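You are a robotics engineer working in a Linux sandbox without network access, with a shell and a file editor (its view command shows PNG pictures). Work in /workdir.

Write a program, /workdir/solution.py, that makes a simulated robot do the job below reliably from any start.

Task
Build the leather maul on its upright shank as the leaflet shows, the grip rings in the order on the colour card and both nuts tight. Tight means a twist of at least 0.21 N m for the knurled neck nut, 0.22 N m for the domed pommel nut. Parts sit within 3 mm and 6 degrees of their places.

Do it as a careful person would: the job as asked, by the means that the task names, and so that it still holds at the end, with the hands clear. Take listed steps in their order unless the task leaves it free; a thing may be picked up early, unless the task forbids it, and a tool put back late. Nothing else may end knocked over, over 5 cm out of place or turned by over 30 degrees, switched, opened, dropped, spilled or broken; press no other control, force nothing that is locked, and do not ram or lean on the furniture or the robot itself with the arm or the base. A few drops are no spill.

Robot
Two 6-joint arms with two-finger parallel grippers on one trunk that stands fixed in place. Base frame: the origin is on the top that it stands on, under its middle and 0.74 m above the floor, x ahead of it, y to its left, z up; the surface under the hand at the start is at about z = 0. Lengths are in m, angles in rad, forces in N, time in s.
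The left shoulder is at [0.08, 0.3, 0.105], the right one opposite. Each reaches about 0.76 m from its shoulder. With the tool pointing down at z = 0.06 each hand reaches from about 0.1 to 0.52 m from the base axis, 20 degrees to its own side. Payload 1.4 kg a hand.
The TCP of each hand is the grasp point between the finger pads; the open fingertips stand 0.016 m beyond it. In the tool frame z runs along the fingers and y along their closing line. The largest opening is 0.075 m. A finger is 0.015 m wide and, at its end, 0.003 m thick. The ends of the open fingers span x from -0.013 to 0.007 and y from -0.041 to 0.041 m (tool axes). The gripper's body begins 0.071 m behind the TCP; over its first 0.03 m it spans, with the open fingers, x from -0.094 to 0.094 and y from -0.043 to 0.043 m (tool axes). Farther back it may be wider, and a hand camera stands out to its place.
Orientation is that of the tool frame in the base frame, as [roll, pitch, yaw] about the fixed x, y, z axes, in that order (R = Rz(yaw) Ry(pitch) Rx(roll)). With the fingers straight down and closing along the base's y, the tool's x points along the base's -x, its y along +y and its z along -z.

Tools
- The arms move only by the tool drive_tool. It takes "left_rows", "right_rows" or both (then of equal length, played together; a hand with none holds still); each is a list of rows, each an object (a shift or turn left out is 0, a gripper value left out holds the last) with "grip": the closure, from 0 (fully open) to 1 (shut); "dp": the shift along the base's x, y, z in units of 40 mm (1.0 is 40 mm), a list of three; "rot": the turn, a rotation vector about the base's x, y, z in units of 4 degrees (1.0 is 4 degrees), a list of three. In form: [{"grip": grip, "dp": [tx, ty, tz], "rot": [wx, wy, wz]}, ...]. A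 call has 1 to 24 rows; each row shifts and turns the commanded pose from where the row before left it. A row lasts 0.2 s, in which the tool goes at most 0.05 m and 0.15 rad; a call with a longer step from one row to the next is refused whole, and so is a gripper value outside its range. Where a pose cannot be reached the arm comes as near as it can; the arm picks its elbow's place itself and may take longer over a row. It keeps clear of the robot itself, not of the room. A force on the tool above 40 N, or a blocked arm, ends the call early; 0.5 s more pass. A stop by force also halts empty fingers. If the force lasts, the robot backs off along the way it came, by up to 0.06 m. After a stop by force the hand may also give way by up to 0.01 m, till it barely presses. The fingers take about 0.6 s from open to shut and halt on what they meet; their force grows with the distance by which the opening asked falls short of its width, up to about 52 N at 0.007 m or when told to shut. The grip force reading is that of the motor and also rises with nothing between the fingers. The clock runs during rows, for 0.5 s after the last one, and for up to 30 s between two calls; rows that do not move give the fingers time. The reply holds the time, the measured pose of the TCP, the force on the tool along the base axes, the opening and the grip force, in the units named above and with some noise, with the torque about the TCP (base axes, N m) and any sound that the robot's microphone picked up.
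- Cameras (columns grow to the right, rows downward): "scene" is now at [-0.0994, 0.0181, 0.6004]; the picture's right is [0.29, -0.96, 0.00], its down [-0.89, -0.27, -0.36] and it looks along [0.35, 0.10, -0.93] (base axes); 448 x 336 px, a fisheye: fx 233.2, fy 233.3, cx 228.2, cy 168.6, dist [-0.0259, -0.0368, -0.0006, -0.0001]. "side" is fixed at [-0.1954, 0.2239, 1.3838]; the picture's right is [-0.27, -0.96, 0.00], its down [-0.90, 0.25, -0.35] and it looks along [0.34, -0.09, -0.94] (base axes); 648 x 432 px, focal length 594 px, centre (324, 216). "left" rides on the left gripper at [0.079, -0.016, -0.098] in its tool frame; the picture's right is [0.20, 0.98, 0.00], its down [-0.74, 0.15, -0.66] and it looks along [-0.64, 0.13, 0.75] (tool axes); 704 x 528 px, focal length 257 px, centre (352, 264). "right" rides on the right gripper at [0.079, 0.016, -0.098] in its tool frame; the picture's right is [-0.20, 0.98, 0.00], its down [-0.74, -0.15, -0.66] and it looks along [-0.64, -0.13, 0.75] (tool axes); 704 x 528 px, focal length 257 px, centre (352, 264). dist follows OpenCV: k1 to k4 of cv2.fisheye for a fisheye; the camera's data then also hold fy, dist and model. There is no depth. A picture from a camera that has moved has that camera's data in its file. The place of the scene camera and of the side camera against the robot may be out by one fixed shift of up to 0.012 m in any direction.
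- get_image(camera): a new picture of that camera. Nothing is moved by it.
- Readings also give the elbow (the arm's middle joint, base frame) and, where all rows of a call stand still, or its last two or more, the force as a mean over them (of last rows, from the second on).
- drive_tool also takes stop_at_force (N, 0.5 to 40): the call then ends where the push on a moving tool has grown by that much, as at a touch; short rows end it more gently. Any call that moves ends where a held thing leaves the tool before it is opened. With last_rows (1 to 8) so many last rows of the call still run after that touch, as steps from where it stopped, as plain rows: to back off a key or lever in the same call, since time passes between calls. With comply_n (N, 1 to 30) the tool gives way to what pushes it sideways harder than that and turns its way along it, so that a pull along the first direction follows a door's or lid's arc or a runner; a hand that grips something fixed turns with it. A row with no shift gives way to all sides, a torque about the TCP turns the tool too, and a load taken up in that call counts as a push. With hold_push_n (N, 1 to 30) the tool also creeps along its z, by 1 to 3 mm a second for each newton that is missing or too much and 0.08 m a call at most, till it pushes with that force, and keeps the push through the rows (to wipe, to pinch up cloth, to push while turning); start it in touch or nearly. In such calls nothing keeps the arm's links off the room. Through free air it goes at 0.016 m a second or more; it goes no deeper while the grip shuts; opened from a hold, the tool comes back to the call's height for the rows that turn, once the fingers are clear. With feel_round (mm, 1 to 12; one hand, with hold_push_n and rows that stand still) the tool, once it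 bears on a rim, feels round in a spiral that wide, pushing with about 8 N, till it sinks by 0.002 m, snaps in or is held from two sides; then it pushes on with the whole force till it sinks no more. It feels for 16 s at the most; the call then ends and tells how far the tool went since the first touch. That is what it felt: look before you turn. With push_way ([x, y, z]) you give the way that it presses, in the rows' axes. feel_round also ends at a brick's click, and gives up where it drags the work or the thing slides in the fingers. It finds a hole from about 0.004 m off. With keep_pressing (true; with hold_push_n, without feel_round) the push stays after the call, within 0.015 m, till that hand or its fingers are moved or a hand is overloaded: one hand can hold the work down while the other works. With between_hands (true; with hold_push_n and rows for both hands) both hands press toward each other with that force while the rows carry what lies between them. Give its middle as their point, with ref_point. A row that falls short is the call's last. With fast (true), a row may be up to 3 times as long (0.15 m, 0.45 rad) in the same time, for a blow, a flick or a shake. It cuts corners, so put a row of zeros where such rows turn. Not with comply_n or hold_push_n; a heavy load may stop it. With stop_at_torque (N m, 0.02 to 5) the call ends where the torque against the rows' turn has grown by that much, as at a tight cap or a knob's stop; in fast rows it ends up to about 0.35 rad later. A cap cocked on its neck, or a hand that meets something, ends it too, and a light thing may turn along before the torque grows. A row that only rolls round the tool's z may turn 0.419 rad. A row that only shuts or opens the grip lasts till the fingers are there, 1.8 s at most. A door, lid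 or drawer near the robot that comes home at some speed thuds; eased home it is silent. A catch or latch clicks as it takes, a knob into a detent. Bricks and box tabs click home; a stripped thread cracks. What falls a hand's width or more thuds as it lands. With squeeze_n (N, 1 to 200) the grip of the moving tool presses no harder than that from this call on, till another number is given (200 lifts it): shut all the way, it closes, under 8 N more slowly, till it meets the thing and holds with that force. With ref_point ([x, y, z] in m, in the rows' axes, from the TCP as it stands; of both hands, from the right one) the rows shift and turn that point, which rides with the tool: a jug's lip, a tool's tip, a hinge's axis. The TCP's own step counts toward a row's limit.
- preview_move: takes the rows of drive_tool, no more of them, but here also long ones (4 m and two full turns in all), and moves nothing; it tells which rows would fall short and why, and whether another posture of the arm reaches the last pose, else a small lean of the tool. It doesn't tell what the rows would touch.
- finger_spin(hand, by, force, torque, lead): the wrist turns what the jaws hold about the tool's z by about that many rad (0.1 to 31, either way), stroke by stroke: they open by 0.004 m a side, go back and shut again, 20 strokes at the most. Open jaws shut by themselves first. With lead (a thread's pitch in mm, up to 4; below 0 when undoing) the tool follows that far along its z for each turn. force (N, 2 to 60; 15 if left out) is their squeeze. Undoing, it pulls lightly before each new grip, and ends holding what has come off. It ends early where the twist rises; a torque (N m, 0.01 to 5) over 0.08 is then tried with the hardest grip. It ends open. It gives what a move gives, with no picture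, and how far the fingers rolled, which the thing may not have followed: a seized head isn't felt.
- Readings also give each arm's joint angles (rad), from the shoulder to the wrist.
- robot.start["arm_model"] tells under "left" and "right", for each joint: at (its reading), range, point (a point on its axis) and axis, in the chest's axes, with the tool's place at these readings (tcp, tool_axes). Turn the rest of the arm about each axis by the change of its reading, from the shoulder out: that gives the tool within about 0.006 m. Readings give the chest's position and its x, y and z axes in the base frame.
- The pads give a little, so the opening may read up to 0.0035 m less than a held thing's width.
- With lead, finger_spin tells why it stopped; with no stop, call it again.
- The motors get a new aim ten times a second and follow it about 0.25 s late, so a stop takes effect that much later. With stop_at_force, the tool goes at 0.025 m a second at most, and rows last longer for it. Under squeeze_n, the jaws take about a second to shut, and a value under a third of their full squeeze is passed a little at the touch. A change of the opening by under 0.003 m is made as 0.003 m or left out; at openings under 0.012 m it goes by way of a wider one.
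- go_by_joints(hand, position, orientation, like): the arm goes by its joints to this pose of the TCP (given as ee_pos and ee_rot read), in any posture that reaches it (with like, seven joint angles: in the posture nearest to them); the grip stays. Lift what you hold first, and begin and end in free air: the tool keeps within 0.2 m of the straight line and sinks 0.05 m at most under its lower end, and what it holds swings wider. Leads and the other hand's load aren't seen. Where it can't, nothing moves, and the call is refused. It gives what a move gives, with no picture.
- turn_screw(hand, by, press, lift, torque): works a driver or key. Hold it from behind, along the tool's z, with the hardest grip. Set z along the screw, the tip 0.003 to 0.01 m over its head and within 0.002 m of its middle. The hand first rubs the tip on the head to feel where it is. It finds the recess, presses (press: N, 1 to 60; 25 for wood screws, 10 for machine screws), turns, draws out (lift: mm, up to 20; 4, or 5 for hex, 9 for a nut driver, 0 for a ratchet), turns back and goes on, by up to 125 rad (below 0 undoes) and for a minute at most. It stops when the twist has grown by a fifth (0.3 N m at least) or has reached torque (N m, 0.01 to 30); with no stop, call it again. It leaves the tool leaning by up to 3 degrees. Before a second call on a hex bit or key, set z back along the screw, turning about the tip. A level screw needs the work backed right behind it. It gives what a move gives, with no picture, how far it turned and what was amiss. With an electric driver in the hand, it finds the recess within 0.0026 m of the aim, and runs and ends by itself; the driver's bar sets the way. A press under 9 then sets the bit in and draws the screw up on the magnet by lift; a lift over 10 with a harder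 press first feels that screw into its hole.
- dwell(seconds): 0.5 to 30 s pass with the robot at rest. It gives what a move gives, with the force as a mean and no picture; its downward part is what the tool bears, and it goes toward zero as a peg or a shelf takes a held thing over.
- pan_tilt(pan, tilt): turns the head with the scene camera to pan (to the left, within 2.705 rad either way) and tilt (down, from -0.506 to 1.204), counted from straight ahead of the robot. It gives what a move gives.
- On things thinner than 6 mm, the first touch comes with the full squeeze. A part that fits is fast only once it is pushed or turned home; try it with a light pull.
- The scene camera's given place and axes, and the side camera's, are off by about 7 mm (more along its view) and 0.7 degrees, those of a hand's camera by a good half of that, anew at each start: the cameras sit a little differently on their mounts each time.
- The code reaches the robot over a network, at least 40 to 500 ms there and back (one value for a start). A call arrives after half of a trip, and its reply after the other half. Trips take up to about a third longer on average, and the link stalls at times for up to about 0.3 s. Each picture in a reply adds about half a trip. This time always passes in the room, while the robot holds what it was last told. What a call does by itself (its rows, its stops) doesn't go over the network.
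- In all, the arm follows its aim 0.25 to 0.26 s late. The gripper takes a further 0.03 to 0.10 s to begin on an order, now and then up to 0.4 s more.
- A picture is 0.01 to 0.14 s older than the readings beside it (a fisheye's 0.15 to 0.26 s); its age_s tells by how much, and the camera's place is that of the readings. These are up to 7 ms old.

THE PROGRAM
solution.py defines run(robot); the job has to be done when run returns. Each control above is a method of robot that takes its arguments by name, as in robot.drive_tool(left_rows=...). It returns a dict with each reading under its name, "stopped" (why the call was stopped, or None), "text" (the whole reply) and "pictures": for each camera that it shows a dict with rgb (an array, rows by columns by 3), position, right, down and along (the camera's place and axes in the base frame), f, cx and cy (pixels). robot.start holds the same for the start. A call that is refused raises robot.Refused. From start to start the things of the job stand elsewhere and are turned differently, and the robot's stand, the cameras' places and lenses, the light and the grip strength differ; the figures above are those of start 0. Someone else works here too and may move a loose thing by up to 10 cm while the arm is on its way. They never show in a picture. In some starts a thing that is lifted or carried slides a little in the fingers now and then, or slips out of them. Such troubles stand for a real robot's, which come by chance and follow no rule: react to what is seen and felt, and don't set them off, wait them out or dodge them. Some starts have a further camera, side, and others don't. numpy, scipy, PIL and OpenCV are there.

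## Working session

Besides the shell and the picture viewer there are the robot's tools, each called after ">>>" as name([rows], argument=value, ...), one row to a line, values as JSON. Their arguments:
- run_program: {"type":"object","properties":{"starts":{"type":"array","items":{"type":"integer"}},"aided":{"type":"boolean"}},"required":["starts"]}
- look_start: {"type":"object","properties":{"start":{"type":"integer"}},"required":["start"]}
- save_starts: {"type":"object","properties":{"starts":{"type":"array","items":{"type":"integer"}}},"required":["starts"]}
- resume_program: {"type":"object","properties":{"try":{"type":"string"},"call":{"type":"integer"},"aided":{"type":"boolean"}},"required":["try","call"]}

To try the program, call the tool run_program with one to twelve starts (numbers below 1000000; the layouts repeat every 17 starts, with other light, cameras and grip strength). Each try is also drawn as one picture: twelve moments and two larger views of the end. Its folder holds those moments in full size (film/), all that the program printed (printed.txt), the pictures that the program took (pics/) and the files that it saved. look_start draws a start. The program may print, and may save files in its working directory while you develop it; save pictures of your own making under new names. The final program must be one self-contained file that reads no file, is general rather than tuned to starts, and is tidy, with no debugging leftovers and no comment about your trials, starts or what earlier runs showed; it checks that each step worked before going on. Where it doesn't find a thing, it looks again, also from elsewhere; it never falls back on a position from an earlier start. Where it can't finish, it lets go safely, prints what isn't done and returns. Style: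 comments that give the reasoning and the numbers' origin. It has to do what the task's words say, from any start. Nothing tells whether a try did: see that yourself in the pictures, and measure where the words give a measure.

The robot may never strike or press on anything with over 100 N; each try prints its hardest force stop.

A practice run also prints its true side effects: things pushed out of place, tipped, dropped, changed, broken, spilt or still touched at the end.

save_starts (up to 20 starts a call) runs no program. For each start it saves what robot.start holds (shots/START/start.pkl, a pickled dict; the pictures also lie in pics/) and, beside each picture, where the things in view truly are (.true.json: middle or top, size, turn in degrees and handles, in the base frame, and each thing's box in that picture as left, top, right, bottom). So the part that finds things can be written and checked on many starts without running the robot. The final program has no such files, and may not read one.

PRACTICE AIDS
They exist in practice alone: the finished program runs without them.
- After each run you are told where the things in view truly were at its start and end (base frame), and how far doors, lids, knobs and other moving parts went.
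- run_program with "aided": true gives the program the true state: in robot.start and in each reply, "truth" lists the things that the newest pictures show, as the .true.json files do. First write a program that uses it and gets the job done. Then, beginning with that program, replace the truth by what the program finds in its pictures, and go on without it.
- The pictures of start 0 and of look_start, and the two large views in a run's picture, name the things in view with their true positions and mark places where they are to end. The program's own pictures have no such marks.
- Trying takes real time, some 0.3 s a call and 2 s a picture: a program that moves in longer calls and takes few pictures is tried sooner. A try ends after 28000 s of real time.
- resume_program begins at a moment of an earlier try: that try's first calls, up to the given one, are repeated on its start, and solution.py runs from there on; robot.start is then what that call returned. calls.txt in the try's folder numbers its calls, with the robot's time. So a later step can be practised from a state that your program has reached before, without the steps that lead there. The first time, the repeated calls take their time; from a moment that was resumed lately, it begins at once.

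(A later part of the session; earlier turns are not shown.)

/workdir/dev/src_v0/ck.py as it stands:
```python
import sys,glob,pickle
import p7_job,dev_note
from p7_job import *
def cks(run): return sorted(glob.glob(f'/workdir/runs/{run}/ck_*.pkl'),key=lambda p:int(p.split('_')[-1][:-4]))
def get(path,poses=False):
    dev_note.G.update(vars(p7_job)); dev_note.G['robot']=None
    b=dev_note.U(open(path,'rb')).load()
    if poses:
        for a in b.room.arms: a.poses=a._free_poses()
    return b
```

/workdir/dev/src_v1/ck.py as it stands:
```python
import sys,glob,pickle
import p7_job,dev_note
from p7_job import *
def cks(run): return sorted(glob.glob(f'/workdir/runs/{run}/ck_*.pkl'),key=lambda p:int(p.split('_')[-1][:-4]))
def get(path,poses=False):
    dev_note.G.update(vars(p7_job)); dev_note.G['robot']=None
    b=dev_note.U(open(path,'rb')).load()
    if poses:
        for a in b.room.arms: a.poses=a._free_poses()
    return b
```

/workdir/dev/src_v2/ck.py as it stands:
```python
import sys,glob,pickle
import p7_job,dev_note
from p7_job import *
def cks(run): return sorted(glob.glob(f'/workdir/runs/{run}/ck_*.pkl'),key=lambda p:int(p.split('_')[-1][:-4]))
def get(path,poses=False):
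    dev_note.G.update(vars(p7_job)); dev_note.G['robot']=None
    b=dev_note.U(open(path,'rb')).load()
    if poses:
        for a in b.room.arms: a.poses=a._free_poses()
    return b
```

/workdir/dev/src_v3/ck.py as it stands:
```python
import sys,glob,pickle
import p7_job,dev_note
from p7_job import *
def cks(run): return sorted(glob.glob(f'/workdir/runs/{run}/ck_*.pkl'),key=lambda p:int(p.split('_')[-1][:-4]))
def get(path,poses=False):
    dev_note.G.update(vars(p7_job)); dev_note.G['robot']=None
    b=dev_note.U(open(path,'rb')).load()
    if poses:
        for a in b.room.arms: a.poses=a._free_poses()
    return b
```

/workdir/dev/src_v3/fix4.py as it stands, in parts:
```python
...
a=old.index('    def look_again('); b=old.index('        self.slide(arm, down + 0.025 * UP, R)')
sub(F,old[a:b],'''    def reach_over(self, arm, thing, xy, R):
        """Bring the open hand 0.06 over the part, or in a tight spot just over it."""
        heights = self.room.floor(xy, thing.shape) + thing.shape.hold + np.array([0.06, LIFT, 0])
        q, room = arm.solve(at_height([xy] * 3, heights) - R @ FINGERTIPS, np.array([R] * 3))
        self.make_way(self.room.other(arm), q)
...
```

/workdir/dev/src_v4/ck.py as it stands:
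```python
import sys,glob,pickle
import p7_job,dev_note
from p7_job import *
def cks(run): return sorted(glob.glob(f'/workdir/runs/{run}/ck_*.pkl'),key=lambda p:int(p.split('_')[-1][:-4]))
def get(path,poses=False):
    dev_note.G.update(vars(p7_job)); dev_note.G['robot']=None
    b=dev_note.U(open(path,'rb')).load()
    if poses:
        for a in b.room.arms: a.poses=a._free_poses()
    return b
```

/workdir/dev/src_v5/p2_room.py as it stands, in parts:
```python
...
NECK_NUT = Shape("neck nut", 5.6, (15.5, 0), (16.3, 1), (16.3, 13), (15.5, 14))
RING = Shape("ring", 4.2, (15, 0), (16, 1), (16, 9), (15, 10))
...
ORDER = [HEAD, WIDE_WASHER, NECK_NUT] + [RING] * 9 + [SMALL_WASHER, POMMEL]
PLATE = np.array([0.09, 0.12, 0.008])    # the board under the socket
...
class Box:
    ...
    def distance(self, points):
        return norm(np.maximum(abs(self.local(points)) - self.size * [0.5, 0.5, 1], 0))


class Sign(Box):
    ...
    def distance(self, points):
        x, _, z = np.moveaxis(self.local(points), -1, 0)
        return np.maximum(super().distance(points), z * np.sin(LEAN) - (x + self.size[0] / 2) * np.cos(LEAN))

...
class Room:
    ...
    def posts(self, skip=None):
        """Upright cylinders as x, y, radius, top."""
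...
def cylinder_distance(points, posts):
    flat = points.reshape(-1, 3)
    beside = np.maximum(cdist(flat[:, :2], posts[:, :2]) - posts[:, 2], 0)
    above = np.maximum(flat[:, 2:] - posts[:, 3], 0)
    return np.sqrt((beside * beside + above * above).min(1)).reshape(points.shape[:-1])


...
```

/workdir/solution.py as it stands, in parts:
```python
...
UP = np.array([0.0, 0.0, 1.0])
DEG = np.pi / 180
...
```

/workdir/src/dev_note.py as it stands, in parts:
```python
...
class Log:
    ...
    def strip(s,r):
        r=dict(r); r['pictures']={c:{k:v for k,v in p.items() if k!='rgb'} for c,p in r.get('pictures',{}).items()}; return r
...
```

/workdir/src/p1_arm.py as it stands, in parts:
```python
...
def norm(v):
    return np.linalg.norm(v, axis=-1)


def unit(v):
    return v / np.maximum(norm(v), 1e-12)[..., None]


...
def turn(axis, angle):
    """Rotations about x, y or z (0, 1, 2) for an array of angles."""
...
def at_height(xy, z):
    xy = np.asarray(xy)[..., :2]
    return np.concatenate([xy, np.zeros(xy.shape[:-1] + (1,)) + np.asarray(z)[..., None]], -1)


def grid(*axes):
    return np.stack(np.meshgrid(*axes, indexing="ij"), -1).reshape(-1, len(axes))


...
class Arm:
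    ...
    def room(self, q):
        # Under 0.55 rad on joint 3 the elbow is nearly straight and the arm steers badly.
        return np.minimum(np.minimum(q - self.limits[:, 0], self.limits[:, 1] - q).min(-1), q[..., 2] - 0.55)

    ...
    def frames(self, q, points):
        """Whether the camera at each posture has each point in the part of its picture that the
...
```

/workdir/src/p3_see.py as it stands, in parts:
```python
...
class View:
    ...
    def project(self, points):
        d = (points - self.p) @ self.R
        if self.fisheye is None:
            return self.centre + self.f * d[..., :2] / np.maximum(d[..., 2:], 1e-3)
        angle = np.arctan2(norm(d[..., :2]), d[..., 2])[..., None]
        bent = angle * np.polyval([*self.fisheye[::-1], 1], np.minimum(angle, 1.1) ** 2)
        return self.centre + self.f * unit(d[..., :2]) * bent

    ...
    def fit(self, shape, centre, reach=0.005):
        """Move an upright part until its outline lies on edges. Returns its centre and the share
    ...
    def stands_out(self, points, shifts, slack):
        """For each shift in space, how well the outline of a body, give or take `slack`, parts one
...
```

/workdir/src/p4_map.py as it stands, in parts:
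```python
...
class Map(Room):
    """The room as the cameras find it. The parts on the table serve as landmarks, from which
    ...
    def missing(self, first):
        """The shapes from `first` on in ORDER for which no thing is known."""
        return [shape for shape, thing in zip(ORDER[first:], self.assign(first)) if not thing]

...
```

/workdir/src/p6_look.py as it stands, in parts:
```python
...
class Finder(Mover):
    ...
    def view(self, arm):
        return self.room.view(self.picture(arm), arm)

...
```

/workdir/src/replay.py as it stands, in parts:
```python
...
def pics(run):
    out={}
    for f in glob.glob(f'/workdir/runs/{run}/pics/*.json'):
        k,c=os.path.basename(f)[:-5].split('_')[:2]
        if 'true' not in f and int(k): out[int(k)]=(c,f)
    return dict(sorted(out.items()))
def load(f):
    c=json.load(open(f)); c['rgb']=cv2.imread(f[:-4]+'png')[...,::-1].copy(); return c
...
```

```bash
cd /workdir/runs; grep -H "fallen\|stray" 0[34]*/notes.txt | grep -v "048_start204\|048_start201" | sed 's/notes.txt://' | cut -c1-110 | tail -60
```

```text
030_start36/[1711s #911] fallen 5 0.362 [0.31 0.08 0.01] [0. 0. 1.]
030_start36/[2067s #1077] fallen 5 0.183 [ 0.28 -0.01  0.02] [1. 0. 0.]
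030_start36/[2353s #1198] fallen 5 0.19 [0.28 0.06 0.02] [1. 0. 0.]
030_start36/[2623s #1315] fallen 5 0.182 [0.28 0.06 0.02] [-0.97  0.26  0.  ]
031_start60/[386s #171] fallen 5 0.111 [ 0.31 -0.03  0.04] [-0.26  0.97  0.  ]
031_start60/[727s #331] fallen 5 0.113 [0.29 0.   0.03] [1. 0. 0.]
031_start60/[1015s #456] fallen 5 0.122 [ 0.29 -0.    0.03] [1. 0. 0.]
031_start60/[1300s #578] fallen 5 0.129 [ 0.29 -0.    0.03] [1. 0. 0.]
031_start60/[1584s #700] fallen 5 0.135 [0.29 0.03 0.03] [1. 0. 0.]
031_start60/[1876s #825] fallen 5 0.164 [0.31 0.06 0.03] [-0.26  0.97  0.  ]
031_start60/[2157s #947] fallen 5 0.125 [0.29 0.03 0.03] [1. 0. 0.]
031_start60/[2439s #1068] fallen 5 0.138 [ 0.38 -0.01  0.03] [0.5  0.87 0.  ]
031_start62/[394s #192] fallen 5 0.083 [ 0.18 -0.24  0.01] [0. 0. 1.]
031_start63/[1008s #564] fallen 5 0.78 [ 0.18 -0.28  0.01] [0. 0. 1.]
031_start67/[274s #146] fallen 5 0.195 [ 0.3  -0.19  0.01] [0. 0. 1.]
031_start68/[1446s #775] fallen 5 0.606 [ 0.18 -0.26  0.  ] [0. 0. 1.]
032_start60/[492s #222] stray 0.866 [ 0.21 -0.2 ]
032_start60/[513s #233] fallen 5 0.409 [ 0.22 -0.2   0.03] [-0.71  0.71  0.  ]
043_start155/[998s #557] stray 0.564 [0.47 0.1 ]
043_start155/[1022s #569] fallen 5 0.408 [0.47 0.1  0.02] [0.71 0.71 0.  ]
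043_start155/[1488s #789] stray 0.395 [0.52 0.14]
043_start155/[1520s #804] fallen 5 0.249 [0.44 0.07 0.02] [0.71 0.71 0.  ]
043_start155/[1788s #919] stray 0.394 [0.52 0.14]
043_start155/[1817s #930] fallen 5 0.805 [0.16 0.2  0.01] [0. 0. 1.]
043_start155/[2153s #1072] stray 0.395 [0.52 0.14]
043_start155/[2183s #1083] fallen 5 0.812 [0.16 0.2  0.01] [0. 0. 1.]
043_start155/[2499s #1222] stray 0.454 [0.52 0.14]
043_start155/[2528s #1233] fallen 5 0.795 [0.16 0.2  0.01] [0. 0. 1.]
043_start155/[2787s #1343] stray 0.422 [0.47 0.12]
043_start155/[2817s #1354] fallen 5 0.037 [0.06 0.27 0.02] [-0.26  0.97  0.  ]
043_start155/[3160s #1501] stray 0.39 [0.52 0.14]
043_start155/[3191s #1514] fallen 5 0.842 [0.14 0.12 0.01] [0. 0. 1.]
043_start155/[3499s #1654] stray 0.404 [0.52 0.14]
043_start155/[3527s #1666] fallen 5 0.77 [0.14 0.12 0.01] [0. 0. 1.]
043_start155/[3858s #1809] stray 0.478 [0.52 0.14]
043_start155/[3890s #1822] fallen 5 0.803 [0.14 0.12 0.01] [0. 0. 1.]
043_start155/[4202s #1960] stray 0.425 [0.47 0.12]
043_start155/[4229s #1972] fallen 5 0.795 [0.14 0.12 0.01] [0. 0. 1.]
044_start155/[1213s #748] fallen 5 0.047 [0.03 0.05 0.02] [1. 0. 0.]
045_start179/[921s #559] fallen 5 0.686 [0.36 0.16 0.01] [0. 0. 1.]
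045_start181/[379s #181] fallen 5 0.089 [ 0.14 -0.31  0.02] [-0.5   0.87  0.  ]
048_start199/[1100s #594] fallen 5 0.26 [0.35 0.06 0.01] [0. 0. 1.]
048_start200/[975s #561] fallen 5 0.84 [ 0.22 -0.17  0.01] [0. 0. 1.]
048_start200/[1034s #592] fallen 5 0.253 [ 0.28 -0.15  0.01] [0. 0. 1.]
048_start200/[1411s #825] fallen 5 0.425 [ 0.47 -0.34  0.02] [-0.87  0.5   0.  ]
048_start200/[1460s #854] fallen 5 0.808 [ 0.34 -0.33  0.  ] [0. 0. 1.]
048_start202/[444s #220] fallen 5 0.251 [ 0.27 -0.01  0.02] [0.26 0.97 0.  ]
048_start203/[349s #163] fallen 5 0.181 [ 0.25 -0.19  0.01] [0. 0. 1.]
048_start203/[1033s #497] fallen 5 0.218 [ 0.26 -0.09  0.01] [0. 0. 1.]
048_start203/[1631s #768] stray 0.379 [ 0.56 -0.03]
048_start203/[1665s #781] fallen 5 0.409 [ 0.28 -0.09  0.01] [0. 0. 1.]
048_start203/[2190s #1045] fallen 5 0.649 [ 0.29 -0.25  0.01] [0. 0. 1.]
```

```bash
cd /workdir/src; export OMP_NUM_THREADS=1; cat dev_note.py | sed -n 1,200p | cut -c1-160
```

```text
import numpy as np
np.set_printoptions(precision=2,suppress=True,linewidth=190)
CLOCK=[0,0]; NOTES=[]; QUIET=[False]
def note(*a):
    a=[(round(float(x),3) if isinstance(x,(float,np.floating)) else x) for x in a]
    s=f'[{CLOCK[0]:.0f}s #{CLOCK[1]}] '+' '.join(str(x).replace('\n','') for x in a); NOTES.append(s)
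    if not QUIET[0]: print(s)
import pickle,cv2
TRUTH=[None]; DUMPS=[]; LAST={}
def _pack(view):
    return dict(p=view.p,R=view.R,f=view.f,centre=view.centre,hand=view.arm.hand,q=view.q,pic=LAST.get('n'),truth=TRUTH[0],clock=tuple(CLOCK))
def dump(view,arm,room,rod,part,rise):
    p,R=arm.tool(view.q if view.arm is arm else None)
    DUMPS.append(dict(_pack(view),kind='align',worker=arm.hand,tool=(p,R),gap=arm.gap,shape=arm.load.shape.name,load=(arm.load.centre.copy(),arm.load.axes.copy(
def dump_seat(view,room,index,shift):
    DUMPS.append(dict(_pack(view),kind='seat',xy=room.plate.xy.copy(),index=index,shift=shift))
def true_state(b,arm):
    if not LAST.get('aided'): return
    T=b.robot.get_image(camera=arm.hand).get('truth') or []
    sh=[t for t in T if 'shank' in t['name']]; hi=[t for t in T if t['centre'][2]>.21]
    if sh and hi:
        p,R=arm.tool(); h=np.cross(R[:,1],[0,0,1]); d=np.array(hi[0]['centre'])-[*sh[0]['centre'][:2],.211+arm.load.shape.middle]
        note('   TRUE along,side,up',np.array([d@h,d@R[:,1],d[2]])*1e3,'tilt',hi[0]['tilt'],'model up',((p+R@arm.load.centre)[2]-.211-arm.load.shape.middle)*1e3
def true_nut(b,arm,shape):
    T=[t for t in b.robot.log[-1][2].get('truth') or [] if shape.name.split()[0] in t['name'] or 'shank' in t['name']]
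    if T: note('   TRUE nut',[(t['centre'][2],t['yaw'],t['tilt']) for t in T])
DROP=[]
class Log:
    def __init__(s,robot):
        s.r=robot; s.start=robot.start; s.Refused=robot.Refused; s.log=[('start',{},s.strip(robot.start))]; LAST['aided']='truth' in robot.start; LAST['n']=0
    def strip(s,r):
        r=dict(r); r['pictures']={c:{k:v for k,v in p.items() if k!='rgb'} for c,p in r.get('pictures',{}).items()}; return r
    def __getattr__(s,n):
        f=getattr(s.r,n)
        def g(**kw):
            if n=='drive_tool' and DROP and DROP[0] is not None:
                key=DROP[1]+'_rows'; rows=kw.get(key) or []; moving=[x for x in rows if 'dp' in x]
                if moving and DROP[0]<len(moving):
                    k=DROP[0]; DROP[0]=None
                    note('INJECT row',k,'of',len(moving))
                    g(**{key:(moving[:k]+[dict(x,grip=DROP[2]) for x in moving[k:k+3]])[-24:]}); r=g(**{key:[{'grip':1}]})
                    note('INJECTED at',np.array(r[DROP[1]+'_ee_pos']))
                    return dict(r,stopped='injected: the held thing left the tool')
                DROP[0]-=len(moving)
            r=f(**kw); s.log.append((n,kw,s.strip(r))); CLOCK[0]=r.get('clock',CLOCK[0]); CLOCK[1]+=1
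            if r.get('pictures'): LAST['n']+=1; TRUTH[0]=r.get('truth')
            ex=[l for l in r.get('text','').split('\n') if l and not l.startswith(('stops so far','clock','left_','right_','chest','head pan')) and 'joints allo
            if ex and n!='get_image': note('   !',n,' '.join(ex)[:300])
            return r
        return g
import copyreg,os
G={}
class P(pickle.Pickler):
    def persistent_id(s,o):
        if isinstance(o,Log): return 'robot'
        if type(o).__name__=='Shape':
            return [k for k,v in G.items() if v is o][0]
        if isinstance(o,type) and G.get(o.__name__) is o and o.__name__!='Rotation': return o.__name__
    def reducer_override(s,o):
        if not isinstance(o,type) and G.get(type(o).__name__) is type(o): return (blank,(type(o),),o.__dict__)
        return NotImplemented
def blank(c): return object.__new__(c)
class U(pickle.Unpickler):
    def persistent_load(s,k): return G[k]
def checkpoint(b,tag=''):
    if os.path.exists('/workdir/src/stop_after') and b.done>int(open('/workdir/src/stop_after').read()): raise KeyError('stop')
    poses=[a.poses for a in b.room.arms]
    for a in b.room.arms: a.poses=None
    with open(f'ck_{CLOCK[1]}.pkl','wb') as f: P(f).dump(b)
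    for a,p in zip(b.room.arms,poses): a.poses=p
    note('checkpoint',tag)
def restore(path,g,robot=None):
    G.update(g); G['robot']=robot
    b=U(open(path,'rb')).load()
    for a in b.room.arms: a.poses=a._free_poses()
    CLOCK[1]=int(path.split('_')[-1][:-4])
    return b
def logged(fn,g):
    def run(robot):
        import traceback,time
        L=Log(robot); QUIET[0]=True; G.update(g); t0=time.time()
        if os.path.exists('/workdir/src/inject'):
            chance=float(open('/workdir/src/inject').read()); rng=np.random.default_rng(); carry=g['Builder'].carry
            def patched(self,arm,*a,**k):
                if rng.random()<chance*(.4 if self.faults>2 else 1): DROP[:]=[int(rng.integers(1,22)),arm.hand,max(1-(arm.gap+.008)/.075,0)]
                try: return carry(self,arm,*a,**k)
                finally: DROP[:]=[]
            g['Builder'].carry=patched
        try:
            if 'arm_model' in robot.start and not robot.start.get('clock') and not os.path.exists('/workdir/src/force_resume'): fn(L)
            else:
                g['note']=note; exec(open('/workdir/src/resume.py').read(),dict(g,robot=L,restore=lambda p:restore('/workdir/runs/'+p,g,L),LAST=LAST))
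        except Exception: note(traceback.format_exc().replace('\n',' | ')); print(traceback.format_exc()[-900:])
        finally:
            pickle.dump(L.log,open('log.pkl','wb')); pickle.dump(DUMPS,open('dumps.pkl','wb')); open('notes.txt','w').write('\n'.join(NOTES)+'\n'); print('end',
    return run
```

```bash
cd /workdir/src; export OMP_NUM_THREADS=1; cat > fcases.py <<'EOF'
# cases for Map.fallen: (run, call, builder, views, shape, near, truth list)
from replay import *
from ck import get,cks
import re
def cases(runs,limit=3):
    for run in runs:
        log=pickle.load(open(f'/workdir/runs/{run}/log.pkl','rb'))
        P=list(pics(run).values()); I=[i for i,(n,kw,r) in enumerate(log) if n=='get_image']
        assert len(P)==len(I),(len(P),len(I))
        calls=[(int(re.search(r'#(\d+)',l).group(1)),l.strip()) for l in open(f'/workdir/runs/{run}/notes.txt') if '] fallen' in l][:limit]
        for c,l in calls:
            ck=[p for p in cks(run) if int(p.split('_')[-1][:-4])<c][-1]
            b=get(ck); room=b.room; c0=int(ck.split('_')[-1][:-4])
            if not hasattr(room,'swatches'):
                room.swatches={k:[] for k in (None,*room.arms)}
                for cam,f in P[:16]:
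                    if cam in('left','right'): room.view(load(f),room.arms[cam=='right'])
            sel=[(cam,f) for (cam,f),i in zip(P,I) if c0<i<=c and cam in('left','right')]
            T={}
            for n,kw,r in log[max(c0,c-40):c+1]:
                for t in r.get('truth') or []:
                    if t['centre'][2]<0.04 and not any(k in t['name'] for k in('shank','card','leaflet')): T[tuple(np.round(t['centre'],2))]=t
            sh=[t for n,kw,r in log[:60] for t in r.get('truth') or [] if 'shank' in t['name']][0]
            off=room.plate.xy-sh['centre'][:2]
            odd=[(t['name'][:12],(t['centre']+np.r_[off,0]).round(3),t['tilt']) for t in T.values() if not any(norm(x.xy-off-t['centre'][:2])<0.012 for x in room.things)]
            yield run,c,l,b,sel,odd
if __name__=='__main__':
    for run,c,l,b,sel,odd in cases(['048_start199','048_start200','048_start202','048_start203','048_start204','045_start179'],4):
        print(run,l,'| plate',b.room.plate.xy.round(2),len(sel),odd)
EOF
python3 fcases.py 2>&1 | cut -c1-260
```

```text
048_start199 [1100s #594] fallen 5 0.26 [0.35 0.06 0.01] [0. 0. 1.] | plate [0.33 0.01] 6 [('leather grip', array([0.37, 0.18, 0.01]), 180)]
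048_start200 [975s #561] fallen 5 0.84 [ 0.22 -0.17  0.01] [0. 0. 1.] | plate [ 0.32 -0.19] 6 [('leather grip', array([ 0.23, -0.17,  0.01]), 0)]
048_start200 [1034s #592] fallen 5 0.253 [ 0.28 -0.15  0.01] [0. 0. 1.] | plate [ 0.32 -0.19] 5 []
048_start200 [1411s #825] fallen 5 0.425 [ 0.47 -0.34  0.02] [-0.87  0.5   0.  ] | plate [ 0.32 -0.19] 6 [('small brass ', array([ 0.35, -0.35,  0.  ]), 0)]
048_start200 [1460s #854] fallen 5 0.808 [ 0.34 -0.33  0.  ] [0. 0. 1.] | plate [ 0.32 -0.19] 6 [('small brass ', array([ 0.34, -0.33,  0.  ]), 0)]
048_start202 [444s #220] fallen 5 0.251 [ 0.27 -0.01  0.02] [0.26 0.97 0.  ] | plate [0.33 0.01] 11 [('knurled neck', array([ 0.27, -0.  ,  0.01]), 0)]
048_start203 [349s #163] fallen 5 0.181 [ 0.25 -0.19  0.01] [0. 0. 1.] | plate [ 0.28 -0.14] 6 [('knurled neck', array([ 0.27, -0.25,  0.01]), 0)]
048_start203 [1033s #497] fallen 5 0.218 [ 0.26 -0.09  0.01] [0. 0. 1.] | plate [ 0.28 -0.14] 7 [('leather grip', array([ 0.38, -0.1 ,  0.01]), 0)]
048_start203 [1665s #781] fallen 5 0.409 [ 0.28 -0.09  0.01] [0. 0. 1.] | plate [ 0.28 -0.14] 29 [('leather grip', array([ 0.28, -0.09,  0.01]), 0)]
048_start203 [2190s #1045] fallen 5 0.649 [ 0.29 -0.25  0.01] [0. 0. 1.] | plate [ 0.28 -0.14] 6 [('domed pommel', array([ 0.29, -0.25,  0.01]), 0)]
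048_start204 [1302s #618] fallen 5 0.236 [0.23 0.05 0.02] [-0.97  0.26  0.  ] | plate [0.27 0.06] 29 [('leather grip', array([0.26, 0.01, 0.01]), 0)]
048_start204 [1968s #875] fallen 5 0.582 [0.37 0.06 0.01] [0. 0. 1.] | plate [0.27 0.06] 29 [('leather grip', array([0.26, 0.01, 0.01]), 0), ('leather grip', array([0.37, 0.06, 0.01]), 0)]
048_start204 [2316s #1009] fallen 5 0.668 [0.37 0.05 0.01] [0. 0. 1.] | plate [0.27 0.06] 29 [('leather grip', array([0.26, 0.01, 0.01]), 0), ('leather grip', array([0.37, 0.05, 0.01]), 0)]
048_start204 [3330s #1398] fallen 5 0.091 [ 0.07 -0.22  0.02] [1. 0. 0.] | plate [0.27 0.06] 29 [('leather grip', array([0.26, 0.01, 0.01]), 0), ('leather grip', array([-0.06, -0.1 ,  0.01]), 0)]
045_start179 [921s #559] fallen 5 0.686 [0.36 0.16 0.01] [0. 0. 1.] | plate [0.33 0.01] 6 []
```

```bash
cd /workdir/src; export OMP_NUM_THREADS=1; cat > t56.py <<'EOF'
from fcases import *
import time
np.set_printoptions(precision=3,suppress=True)
def fallen(self, views, shape, xy, reach, top=3):
    skip = next((t for t in self.things if norm(t.xy - xy) < 0.02), None)
    on_edge = turn(2, np.arange(0, 180 if shape.bore else 360, 15) * DEG) @ turn(1, np.pi / 2)
    leaning = turn(2, self.plate.yaw + np.arange(4) * np.pi / 2) @ turn(1, 20 * DEG)
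    for step, count in ((0.004, round(reach / 0.004)), (0.001, 5)):
        spots = at_height(xy + step * grid(*[np.arange(-count, count + 1)] * 2), 0)
        beside = self.plate.distance(spots)
        spots[:, 2] = PLATE[2] * (beside == 0)
        seen = np.array([view.arm.frames(view.q, spots)[0] & sight(self,view.p,spots+0.01*UP,skip) for view in views])
        weights = seen / np.maximum(seen.sum(0), 3)
        weights *= cylinder_distance(spots, self.posts(skip)) > 0.5 * shape.radius
        fits=[]
        for R in (np.eye(3), *leaning, *on_edge):
            points = shape.points @ R.T
            middle = at_height(xy, -points[:, 2].min())
            shifts = spots - at_height(xy, 0)
            score = (weights * [view.stands_out(middle + points, shifts, 0.7 * step) for view in views]).sum(0)
            if 0.5<R[2,2]<0.99: score*=(beside>0)&(beside<shape.radius+.002)
            k=score.argmax()
            fits.append((score[k], middle + shifts[k], R[:, 2], seen[:,k].sum(),beside[k]))
        best = max(fits, key=lambda fit: fit[0])
        xy = best[1][:2]
    return best
def sight(room,eye,points,skip):
    rays=points-eye
    samples = eye + np.linspace(0.02, norm(rays) - 0.025, 30)[..., None] * unit(rays)
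    return room.distance(samples,skip).min(0)>0
if __name__=='__main__':
  for run,c,l,b,sel,odd in cases(['048_start199','048_start200','048_start202','048_start203','048_start204'],4):
    room=b.room
    V=[room.view(load(f),room.arms[cam=='right']) for cam,f in sel[-5:]]
    shape=(room.missing(b.done) or [ORDER[b.done]])[0]
    near=b.lost_at if b.lost_at is not None else room.plate.xy
    t=time.time()
    print(run[-3:],l[:60],'\n   true',[o[1] for o in odd],'near',near,'\n   ->',[np.round(x,3) for x in fallen(room,V,shape,near,0.12)],round(time.time()-t))
EOF
python3 t56.py 2>&1 | sed 's/np.float64//g; s/array//g; s/np.int64//g' | cut -c1-200
```

```text
199 [1100s #594] fallen 5 0.26 [0.35 0.06 0.01] [0. 0. 1.] 
   true [([0.372, 0.184, 0.005])] near [0.33  0.012] 
   -> [(0.313), ([0.351, 0.056, 0.013]), ([0., 0., 1.]), (5), (0.0)] 2
200 [975s #561] fallen 5 0.84 [ 0.22 -0.17  0.01] [0. 0. 1.] 
   true [([ 0.225, -0.169,  0.005])] near [ 0.197 -0.169] 
   -> [(0.79), ([ 0.223, -0.169,  0.005]), ([0., 0., 1.]), (5), (0.052)] 2
200 [1034s #592] fallen 5 0.253 [ 0.28 -0.15  0.01] [0. 0. 1.] 
   true [] near [ 0.227 -0.112] 
   -> [(0.294), ([ 0.285, -0.146,  0.013]), ([0., 0., 1.]), (4), (0.0)] 2
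200 [1411s #825] fallen 5 0.425 [ 0.47 -0.34  0.02] [-0.87  0.5  
   true [([ 0.355, -0.346,  0.004])] near [ 0.326 -0.441] 
   -> [(0.753), ([ 0.354, -0.346,  0.004]), ([0., 0., 1.]), (5), (0.094)] 2
200 [1460s #854] fallen 5 0.808 [ 0.34 -0.33  0.  ] [0. 0. 1.] 
   true [([ 0.345, -0.334,  0.004])] near [ 0.354 -0.345] 
   -> [(0.747), ([ 0.344, -0.334,  0.004]), ([0., 0., 1.]), (5), (0.083)] 2
202 [444s #220] fallen 5 0.251 [ 0.27 -0.01  0.02] [0.26 0.97 0. 
   true [([ 0.265, -0.003,  0.007])] near [ 0.276 -0.079] 
   -> [(0.319), ([ 0.348, -0.044,  0.015]), ([0., 0., 1.]), (3), (0.0)] 1
203 [349s #163] fallen 5 0.181 [ 0.25 -0.19  0.01] [0. 0. 1.] 
   true [([ 0.27 , -0.248,  0.007])] near [ 0.277 -0.251] 
   -> [(0.214), ([ 0.252, -0.188,  0.015]), ([0., 0., 1.]), (5), (0.0)] 1
203 [1033s #497] fallen 5 0.218 [ 0.26 -0.09  0.01] [0. 0. 1.] 
   true [([ 0.38 , -0.096,  0.005])] near [0.406 0.08 ] 
   -> [(0.449), ([0.528, 0.053, 0.005]), ([0., 0., 1.]), (2), (0.24)] 1
203 [1665s #781] fallen 5 0.409 [ 0.28 -0.09  0.01] [0. 0. 1.] 
   true [([ 0.282, -0.085,  0.013])] near [ 0.283 -0.139] 
   -> [(0.521), ([ 0.283, -0.086,  0.013]), ([0., 0., 1.]), (5), (0.0)] 2
203 [2190s #1045] fallen 5 0.649 [ 0.29 -0.25  0.01] [0. 0. 1.] 
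   true [([ 0.289, -0.247,  0.011])] near [ 0.278 -0.441] 
   -> [(0.001), ([ 0.301, -0.329,  0.018]), ([0.5  , 0.866, 0.   ]), (5), (0.131)] 2
204 [1302s #618] fallen 5 0.236 [0.23 0.05 0.02] [-0.97  0.26  0 
   true [([0.258, 0.006, 0.013])] near [0.268 0.06 ] 
   -> [(0.3), ([0.225, 0.045, 0.024]), ([-0.966,  0.259,  0.   ]), (5), (0.0)] 1
204 [1968s #875] fallen 5 0.582 [0.37 0.06 0.01] [0. 0. 1.] 
   true [([0.259, 0.005, 0.013]), ([0.371, 0.058, 0.005])] near [0.468 0.013] 
   -> [(0.543), ([0.37 , 0.057, 0.005]), ([0., 0., 1.]), (5), (0.057)] 1
204 [2316s #1009] fallen 5 0.668 [0.37 0.05 0.01] [0. 0. 1.] 
   true [([0.259, 0.005, 0.013]), ([0.374, 0.051, 0.005])] near [0.37  0.057] 
   -> [(0.667), ([0.373, 0.05 , 0.005]), ([0., 0., 1.]), (5), (0.06)] 1
204 [3330s #1398] fallen 5 0.091 [ 0.07 -0.22  0.02] [1. 0. 0.] 
   true [([0.258, 0.005, 0.013]), ([-0.064, -0.105,  0.005])] near [ 0.01  -0.145] 
   -> [(0.57), ([-0.066, -0.102,  0.005]), ([0., 0., 1.]), (2), (0.305)] 2
```

```bash
cd /workdir/src; export OMP_NUM_THREADS=1; cat > t57.py <<'EOF'
from t56 import *
rows=[]
for run,c,l,b,sel,odd in cases(['048_start202','048_start203','048_start204'],3):
    if c not in (220,163,781,618): continue
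    room=b.room
    V=[room.view(load(f),room.arms[cam=='right']) for cam,f in sel[-5:]]
    shape=NECK_NUT if c in(220,163) else RING
    p=odd[0][1]; out=[]; S=[]
    for v in V:
        sh=at_height(0.001*grid(*[np.arange(-5,6)]*2),0)
        s=v.stands_out(p+shape.points,sh,0.0007); s2=v.stands_out(p+shape.points,sh,0.0028)
        S.append(f'{int(v.arm.frames(v.q,p[None])[0][0])}{int(sight(room,v.p,p[None],None)[0])} r{norm(v.p-p):.2f} {s.max():.2f}/{s2.max():.2f}')
        u=v.project(p); k=v.f[0]*0.07/max((p-v.p)@v.R[:,2],.05)
        img=(np.exp(v.tone)-8).clip(0,255).astype(np.uint8)
        out.append(cv2.warpAffine(img,np.array([[100/k,0,100-u[0]*100/k],[0,100/k,100-u[1]*100/k]]),(200,200),flags=cv2.INTER_CUBIC))
    print(run,c,S); rows.append(np.hstack(out))
cv2.imwrite('../view/a.png',np.vstack(rows)[...,::-1]); print('ok')
EOF
python3 t57.py 2>&1 | cut -c1-200
```

```text
048_start202 220 ['11 r0.28 0.13/0.26', '11 r0.27 0.19/0.31', '11 r0.28 0.31/0.51', '11 r0.29 0.38/0.71', '11 r0.30 0.28/0.56']
048_start203 163 ['11 r0.28 0.16/0.34', '11 r0.21 0.15/0.37', '11 r0.25 0.16/0.66', '11 r0.28 0.17/0.33', '11 r0.23 0.11/0.29']
048_start203 781 ['11 r0.23 0.84/0.89', '11 r0.27 0.81/0.82', '11 r0.29 0.83/0.94', '11 r0.34 0.65/0.82', '11 r0.33 0.89/0.89']
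048_start204 618 ['11 r0.22 0.58/0.78', '11 r0.24 0.55/0.71', '11 r0.33 0.86/0.84', '10 r0.34 0.12/0.12', '01 r0.33 0.87/0.84']
ok
```

View /workdir/view/a.png

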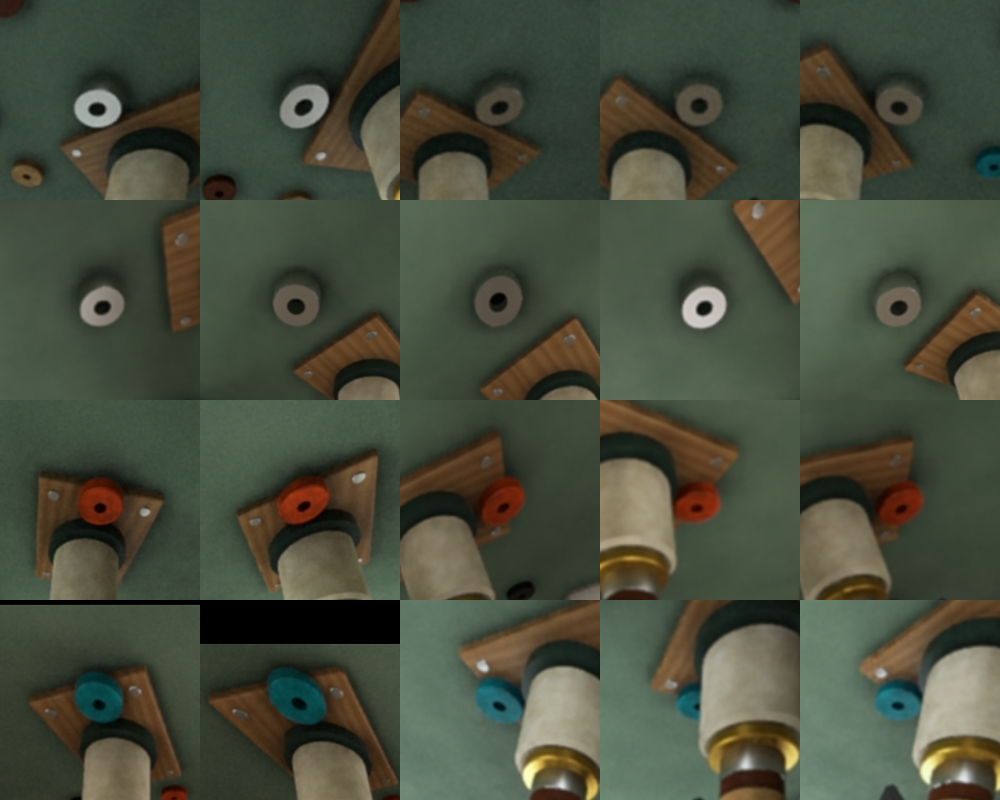

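```bash
cd /workdir/src; export OMP_NUM_THREADS=1; cat > t58.py <<'EOF'
from t56 import *
for run,c,l,b,sel,odd in cases(['048_start204'],1):
    room=b.room
    V=[room.view(load(f),room.arms[cam=='right']) for cam,f in sel[-5:]]
    p=odd[0][1]
    print(room.plate.xy,room.plate.yaw,room.plate.distance(at_height(p,0)),room.posts()[:,:3].round(3).tolist(),room.missing(b.done))
    sh=at_height(0.002*grid(*[np.arange(-2,3)]*2),0)
    for v in V: print((v.stands_out(p+RING.points,sh,0.0028)*100).round().astype(int).tolist())
    print(fallen(room,V,RING,p[:2],0.02))
EOF
python3 t58.py 2>&1 | cut -c1-400
```

```text
[0.268 0.06 ] -0.011111111111111112 0.0 [[-0.02, 0.0, 0.06], [-0.07, 0.0, 0.06], [0.142, 0.087, 0.018], [0.363, 0.151, 0.016], [0.01, -0.146, 0.016], [0.121, 0.181, 0.016], [0.126, -0.278, 0.016], [0.241, 0.159, 0.016], [0.291, 0.228, 0.016], [0.468, 0.014, 0.016], [0.268, 0.06, 0.033], [0.268, 0.06, 0.03], [0.268, 0.06, 0.019], [0.268, 0.06, 0.007]] [<p2_room.Shape object at 0x7fa5f23d4e90>]
[1, 1, 0, 0, 0, 10, 22, 7, 9, 3, 10, 74, 61, 30, 9, 7, 15, 32, 41, 19, 0, 0, 2, 11, 5]
[1, 0, 0, 1, 0, 2, 5, 8, 1, 0, 13, 71, 45, 8, 3, 1, 15, 24, 11, 3, 1, 1, 0, 2, 0]
[6, 5, 10, 9, 6, 8, 22, 42, 20, 13, 17, 41, 84, 38, 10, 18, 25, 19, 15, 7, 16, 16, 7, 4, 6]
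[10, 11, 7, 8, 8, 10, 9, 9, 5, 3, 3, 3, 2, 2, 3, 2, 2, 2, 1, 1, 2, 1, 1, 1, 1]
[19, 25, 27, 11, 9, 29, 62, 80, 23, 7, 26, 43, 31, 14, 7, 26, 20, 7, 8, 6, 23, 13, 10, 7, 5]
(np.float64(0.5595425143837929), array([0.258, 0.005, 0.013]), array([0., 0., 1.]), np.int64(4), np.float64(0.0))
```

```bash
cd /workdir/src; export OMP_NUM_THREADS=1; cat > t59.py <<'EOF'
from t56 import *
def search(self, views, shape, xy, step, count, slack, skip):
    on_edge = turn(2, np.arange(0, 180 if shape.bore else 360, 15) * DEG) @ turn(1, np.pi / 2)
    leaning = turn(2, self.plate.yaw + np.arange(4) * np.pi / 2) @ turn(1, 20 * DEG)
    spots = at_height(xy + step * grid(*[np.arange(-count, count + 1)] * 2), 0)
    spots = spots[cylinder_distance(spots, self.posts(skip)) > 0.5 * shape.radius]
    if not len(spots): return []
    beside = self.plate.distance(spots)
    spots[:, 2] = PLATE[2] * (beside == 0)
    seen = np.array([view.arm.frames(view.q, spots)[0] & sight(self,view.p,spots+0.01*UP,skip) for view in views])
    weights = seen / np.maximum(seen.sum(0), 3)
    fits=[]
    for R in (np.eye(3), *leaning, *on_edge):
        points = shape.points @ R.T
        middle = at_height(xy, -points[:, 2].min())
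        if shape is NECK_NUT and R[2,2]>.5: points=points[shape.points[:,2]>0]
        shifts = spots - at_height(xy, 0)
        score = (weights * [view.stands_out(middle + points, shifts, slack) for view in views]).sum(0)
        if 0.5<R[2,2]<0.99: score*=(beside>0)&(beside<shape.radius+.002)
        fits+=[(score[k], middle + shifts[k], R[:, 2], seen[:,k].sum(),beside[k]) for k in np.argsort(-score)[:30]]
    return sorted(fits,key=lambda f:-f[0])
for run,c,l,b,sel,odd in cases(['048_start199','048_start200','048_start202','048_start203','048_start204'],3):
    room=b.room
    V=[room.view(load(f),room.arms[cam=='right']) for cam,f in sel[-5:]]
    shape=(room.missing(b.done) or [ORDER[b.done]])[0]
    near=np.array(re.findall(r'\[([^\[\]]*)\]',l)[1].split()[:2],float)
    t=time.time(); C=[]
    for f in search(room,V,shape,near,0.0025,36,0.0035,None):
        if len(C)<3 and all(norm(f[1][:2]-g[1][:2])>0.02 for g in C): C.append(f)
    print(run[-3:],c,shape.name,'true',[o[1] for o in odd],round(time.time()-t))
    for f in C:
        r=[search(room,V,shape,f[1][:2],0.001,4,s,None)[0] for s in (0.0007,0.002)]
        print('      ',f'{f[0]:.2f}',f[1],f'{f[2][2]:.2f} n{f[3]} b{f[4]:.3f}',' | '.join(f'{g[0]:.2f} z{g[2][2]:.2f}' for g in r),'TRUE' if any(norm(o[1][:2]-f[1][:2])<.012 for o in odd) else '')
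EOF
python3 t59.py 2>&1 | sed 's/array//g' | cut -c1-200
```

```text
199 594 ring true [([0.372, 0.184, 0.005])] 1
       0.49 [0.35  0.057 0.013] 1.00 n5 b0.000 0.32 z1.00 | 0.41 z1.00 
       0.48 [0.3   0.057 0.013] 1.00 n5 b0.000 0.26 z1.00 | 0.37 z1.00 
       0.45 [ 0.297 -0.025  0.013] 1.00 n5 b0.000 0.26 z1.00 | 0.34 z1.00 
200 561 ring true [([ 0.225, -0.169,  0.005])] 2
       0.90 [ 0.223 -0.17   0.005] 1.00 n5 b0.052 0.81 z1.00 | 0.88 z1.00 TRUE
       0.49 [ 0.282 -0.155  0.013] 1.00 n4 b0.000 0.28 z1.00 | 0.37 z1.00 
       0.43 [ 0.287 -0.235  0.013] 1.00 n5 b0.000 0.28 z1.00 | 0.36 z1.00 
200 592 ring true [] 1
       0.47 [ 0.285 -0.147  0.013] 1.00 n4 b0.000 0.30 z1.00 | 0.38 z1.00 
       0.43 [ 0.318 -0.147  0.024] 0.00 n3 b0.000 0.30 z0.00 | 0.37 z0.00 
       0.41 [ 0.275 -0.167  0.024] 0.00 n3 b0.000 0.29 z0.00 | 0.36 z0.00 
200 825 small washer true [([ 0.355, -0.346,  0.004])] 2
       0.59 [ 0.467 -0.343  0.016] 0.00 n3 b0.137 0.43 z0.00 | 0.48 z0.00 
       0.23 [ 0.477 -0.325  0.004] 1.00 n3 b0.134 0.14 z1.00 | 0.17 z1.00 
       0.01 [ 0.38  -0.25   0.009] 0.94 n5 b0.015 0.02 z0.94 | 0.02 z0.94 
202 220 neck nut true [([ 0.265, -0.003,  0.007])] 1
       0.82 [ 0.265 -0.005  0.007] 1.00 n5 b0.023 0.66 z1.00 | 0.77 z1.00 TRUE
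       0.47 [ 0.288 -0.028  0.012] 0.94 n5 b0.001 0.31 z0.94 | 0.40 z0.94 
       0.43 [0.293 0.022 0.024] 0.00 n5 b0.000 0.29 z0.00 | 0.37 z0.00 
203 163 neck nut true [([ 0.27 , -0.248,  0.007])] 2
       0.84 [ 0.273 -0.25   0.007] 1.00 n5 b0.051 0.59 z1.00 | 0.78 z1.00 TRUE
       0.37 [ 0.24  -0.138  0.024] 0.00 n4 b0.000 0.17 z0.00 | 0.24 z0.00 
       0.35 [ 0.253 -0.19   0.015] 1.00 n5 b0.000 0.17 z0.00 | 0.25 z1.00 
203 497 ring true [([ 0.38 , -0.096,  0.005])] 2
       0.51 [ 0.258 -0.09   0.013] 1.00 n4 b0.000 0.29 z1.00 | 0.41 z1.00 
       0.48 [ 0.305 -0.09   0.013] 1.00 n5 b0.000 0.27 z1.00 | 0.37 z1.00 
       0.36 [ 0.24  -0.08   0.024] 0.00 n4 b0.000 0.14 z0.00 | 0.24 z0.00 
203 781 ring true [([ 0.282, -0.085,  0.013])] 2
       0.75 [ 0.283 -0.087  0.013] 1.00 n5 b0.000 0.50 z1.00 | 0.59 z1.00 TRUE
       0.53 [ 0.25  -0.1    0.013] 1.00 n5 b0.000 0.24 z1.00 | 0.33 z1.00 
       0.41 [ 0.255 -0.18   0.013] 1.00 n3 b0.000 0.31 z1.00 | 0.39 z1.00 
204 618 ring true [([0.258, 0.006, 0.013])] 1
       0.59 [0.258 0.005 0.013] 1.00 n4 b0.000 0.52 z1.00 | 0.58 z1.00 TRUE
       0.56 [0.225 0.043 0.024] 0.00 n5 b0.000 0.28 z0.00 | 0.41 z0.00 
       0.50 [0.29  0.105 0.013] 1.00 n3 b0.000 0.32 z1.00 | 0.41 z1.00 
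204 875 ring true [([0.259, 0.005, 0.013]), ([0.371, 0.058, 0.005])] 2
       0.84 [0.37  0.057 0.005] 1.00 n5 b0.056 0.56 z1.00 | 0.67 z1.00 TRUE
       0.46 [0.302 0.035 0.024] 0.00 n3 b0.000 0.23 z0.00 | 0.35 z0.00 
       0.34 [0.297 0.012 0.013] 1.00 n3 b0.000 0.17 z1.00 | 0.26 z1.00 
204 1009 ring true [([0.259, 0.005, 0.013]), ([0.374, 0.051, 0.005])] 2
       0.89 [0.375 0.05  0.005] 1.00 n5 b0.062 0.67 z1.00 | 0.80 z1.00 TRUE
       0.40 [0.302 0.035 0.024] 0.00 n4 b0.000 0.23 z0.00 | 0.30 z0.00 
       0.37 [0.297 0.007 0.013] 1.00 n3 b0.000 0.21 z1.00 | 0.31 z1.00 
```

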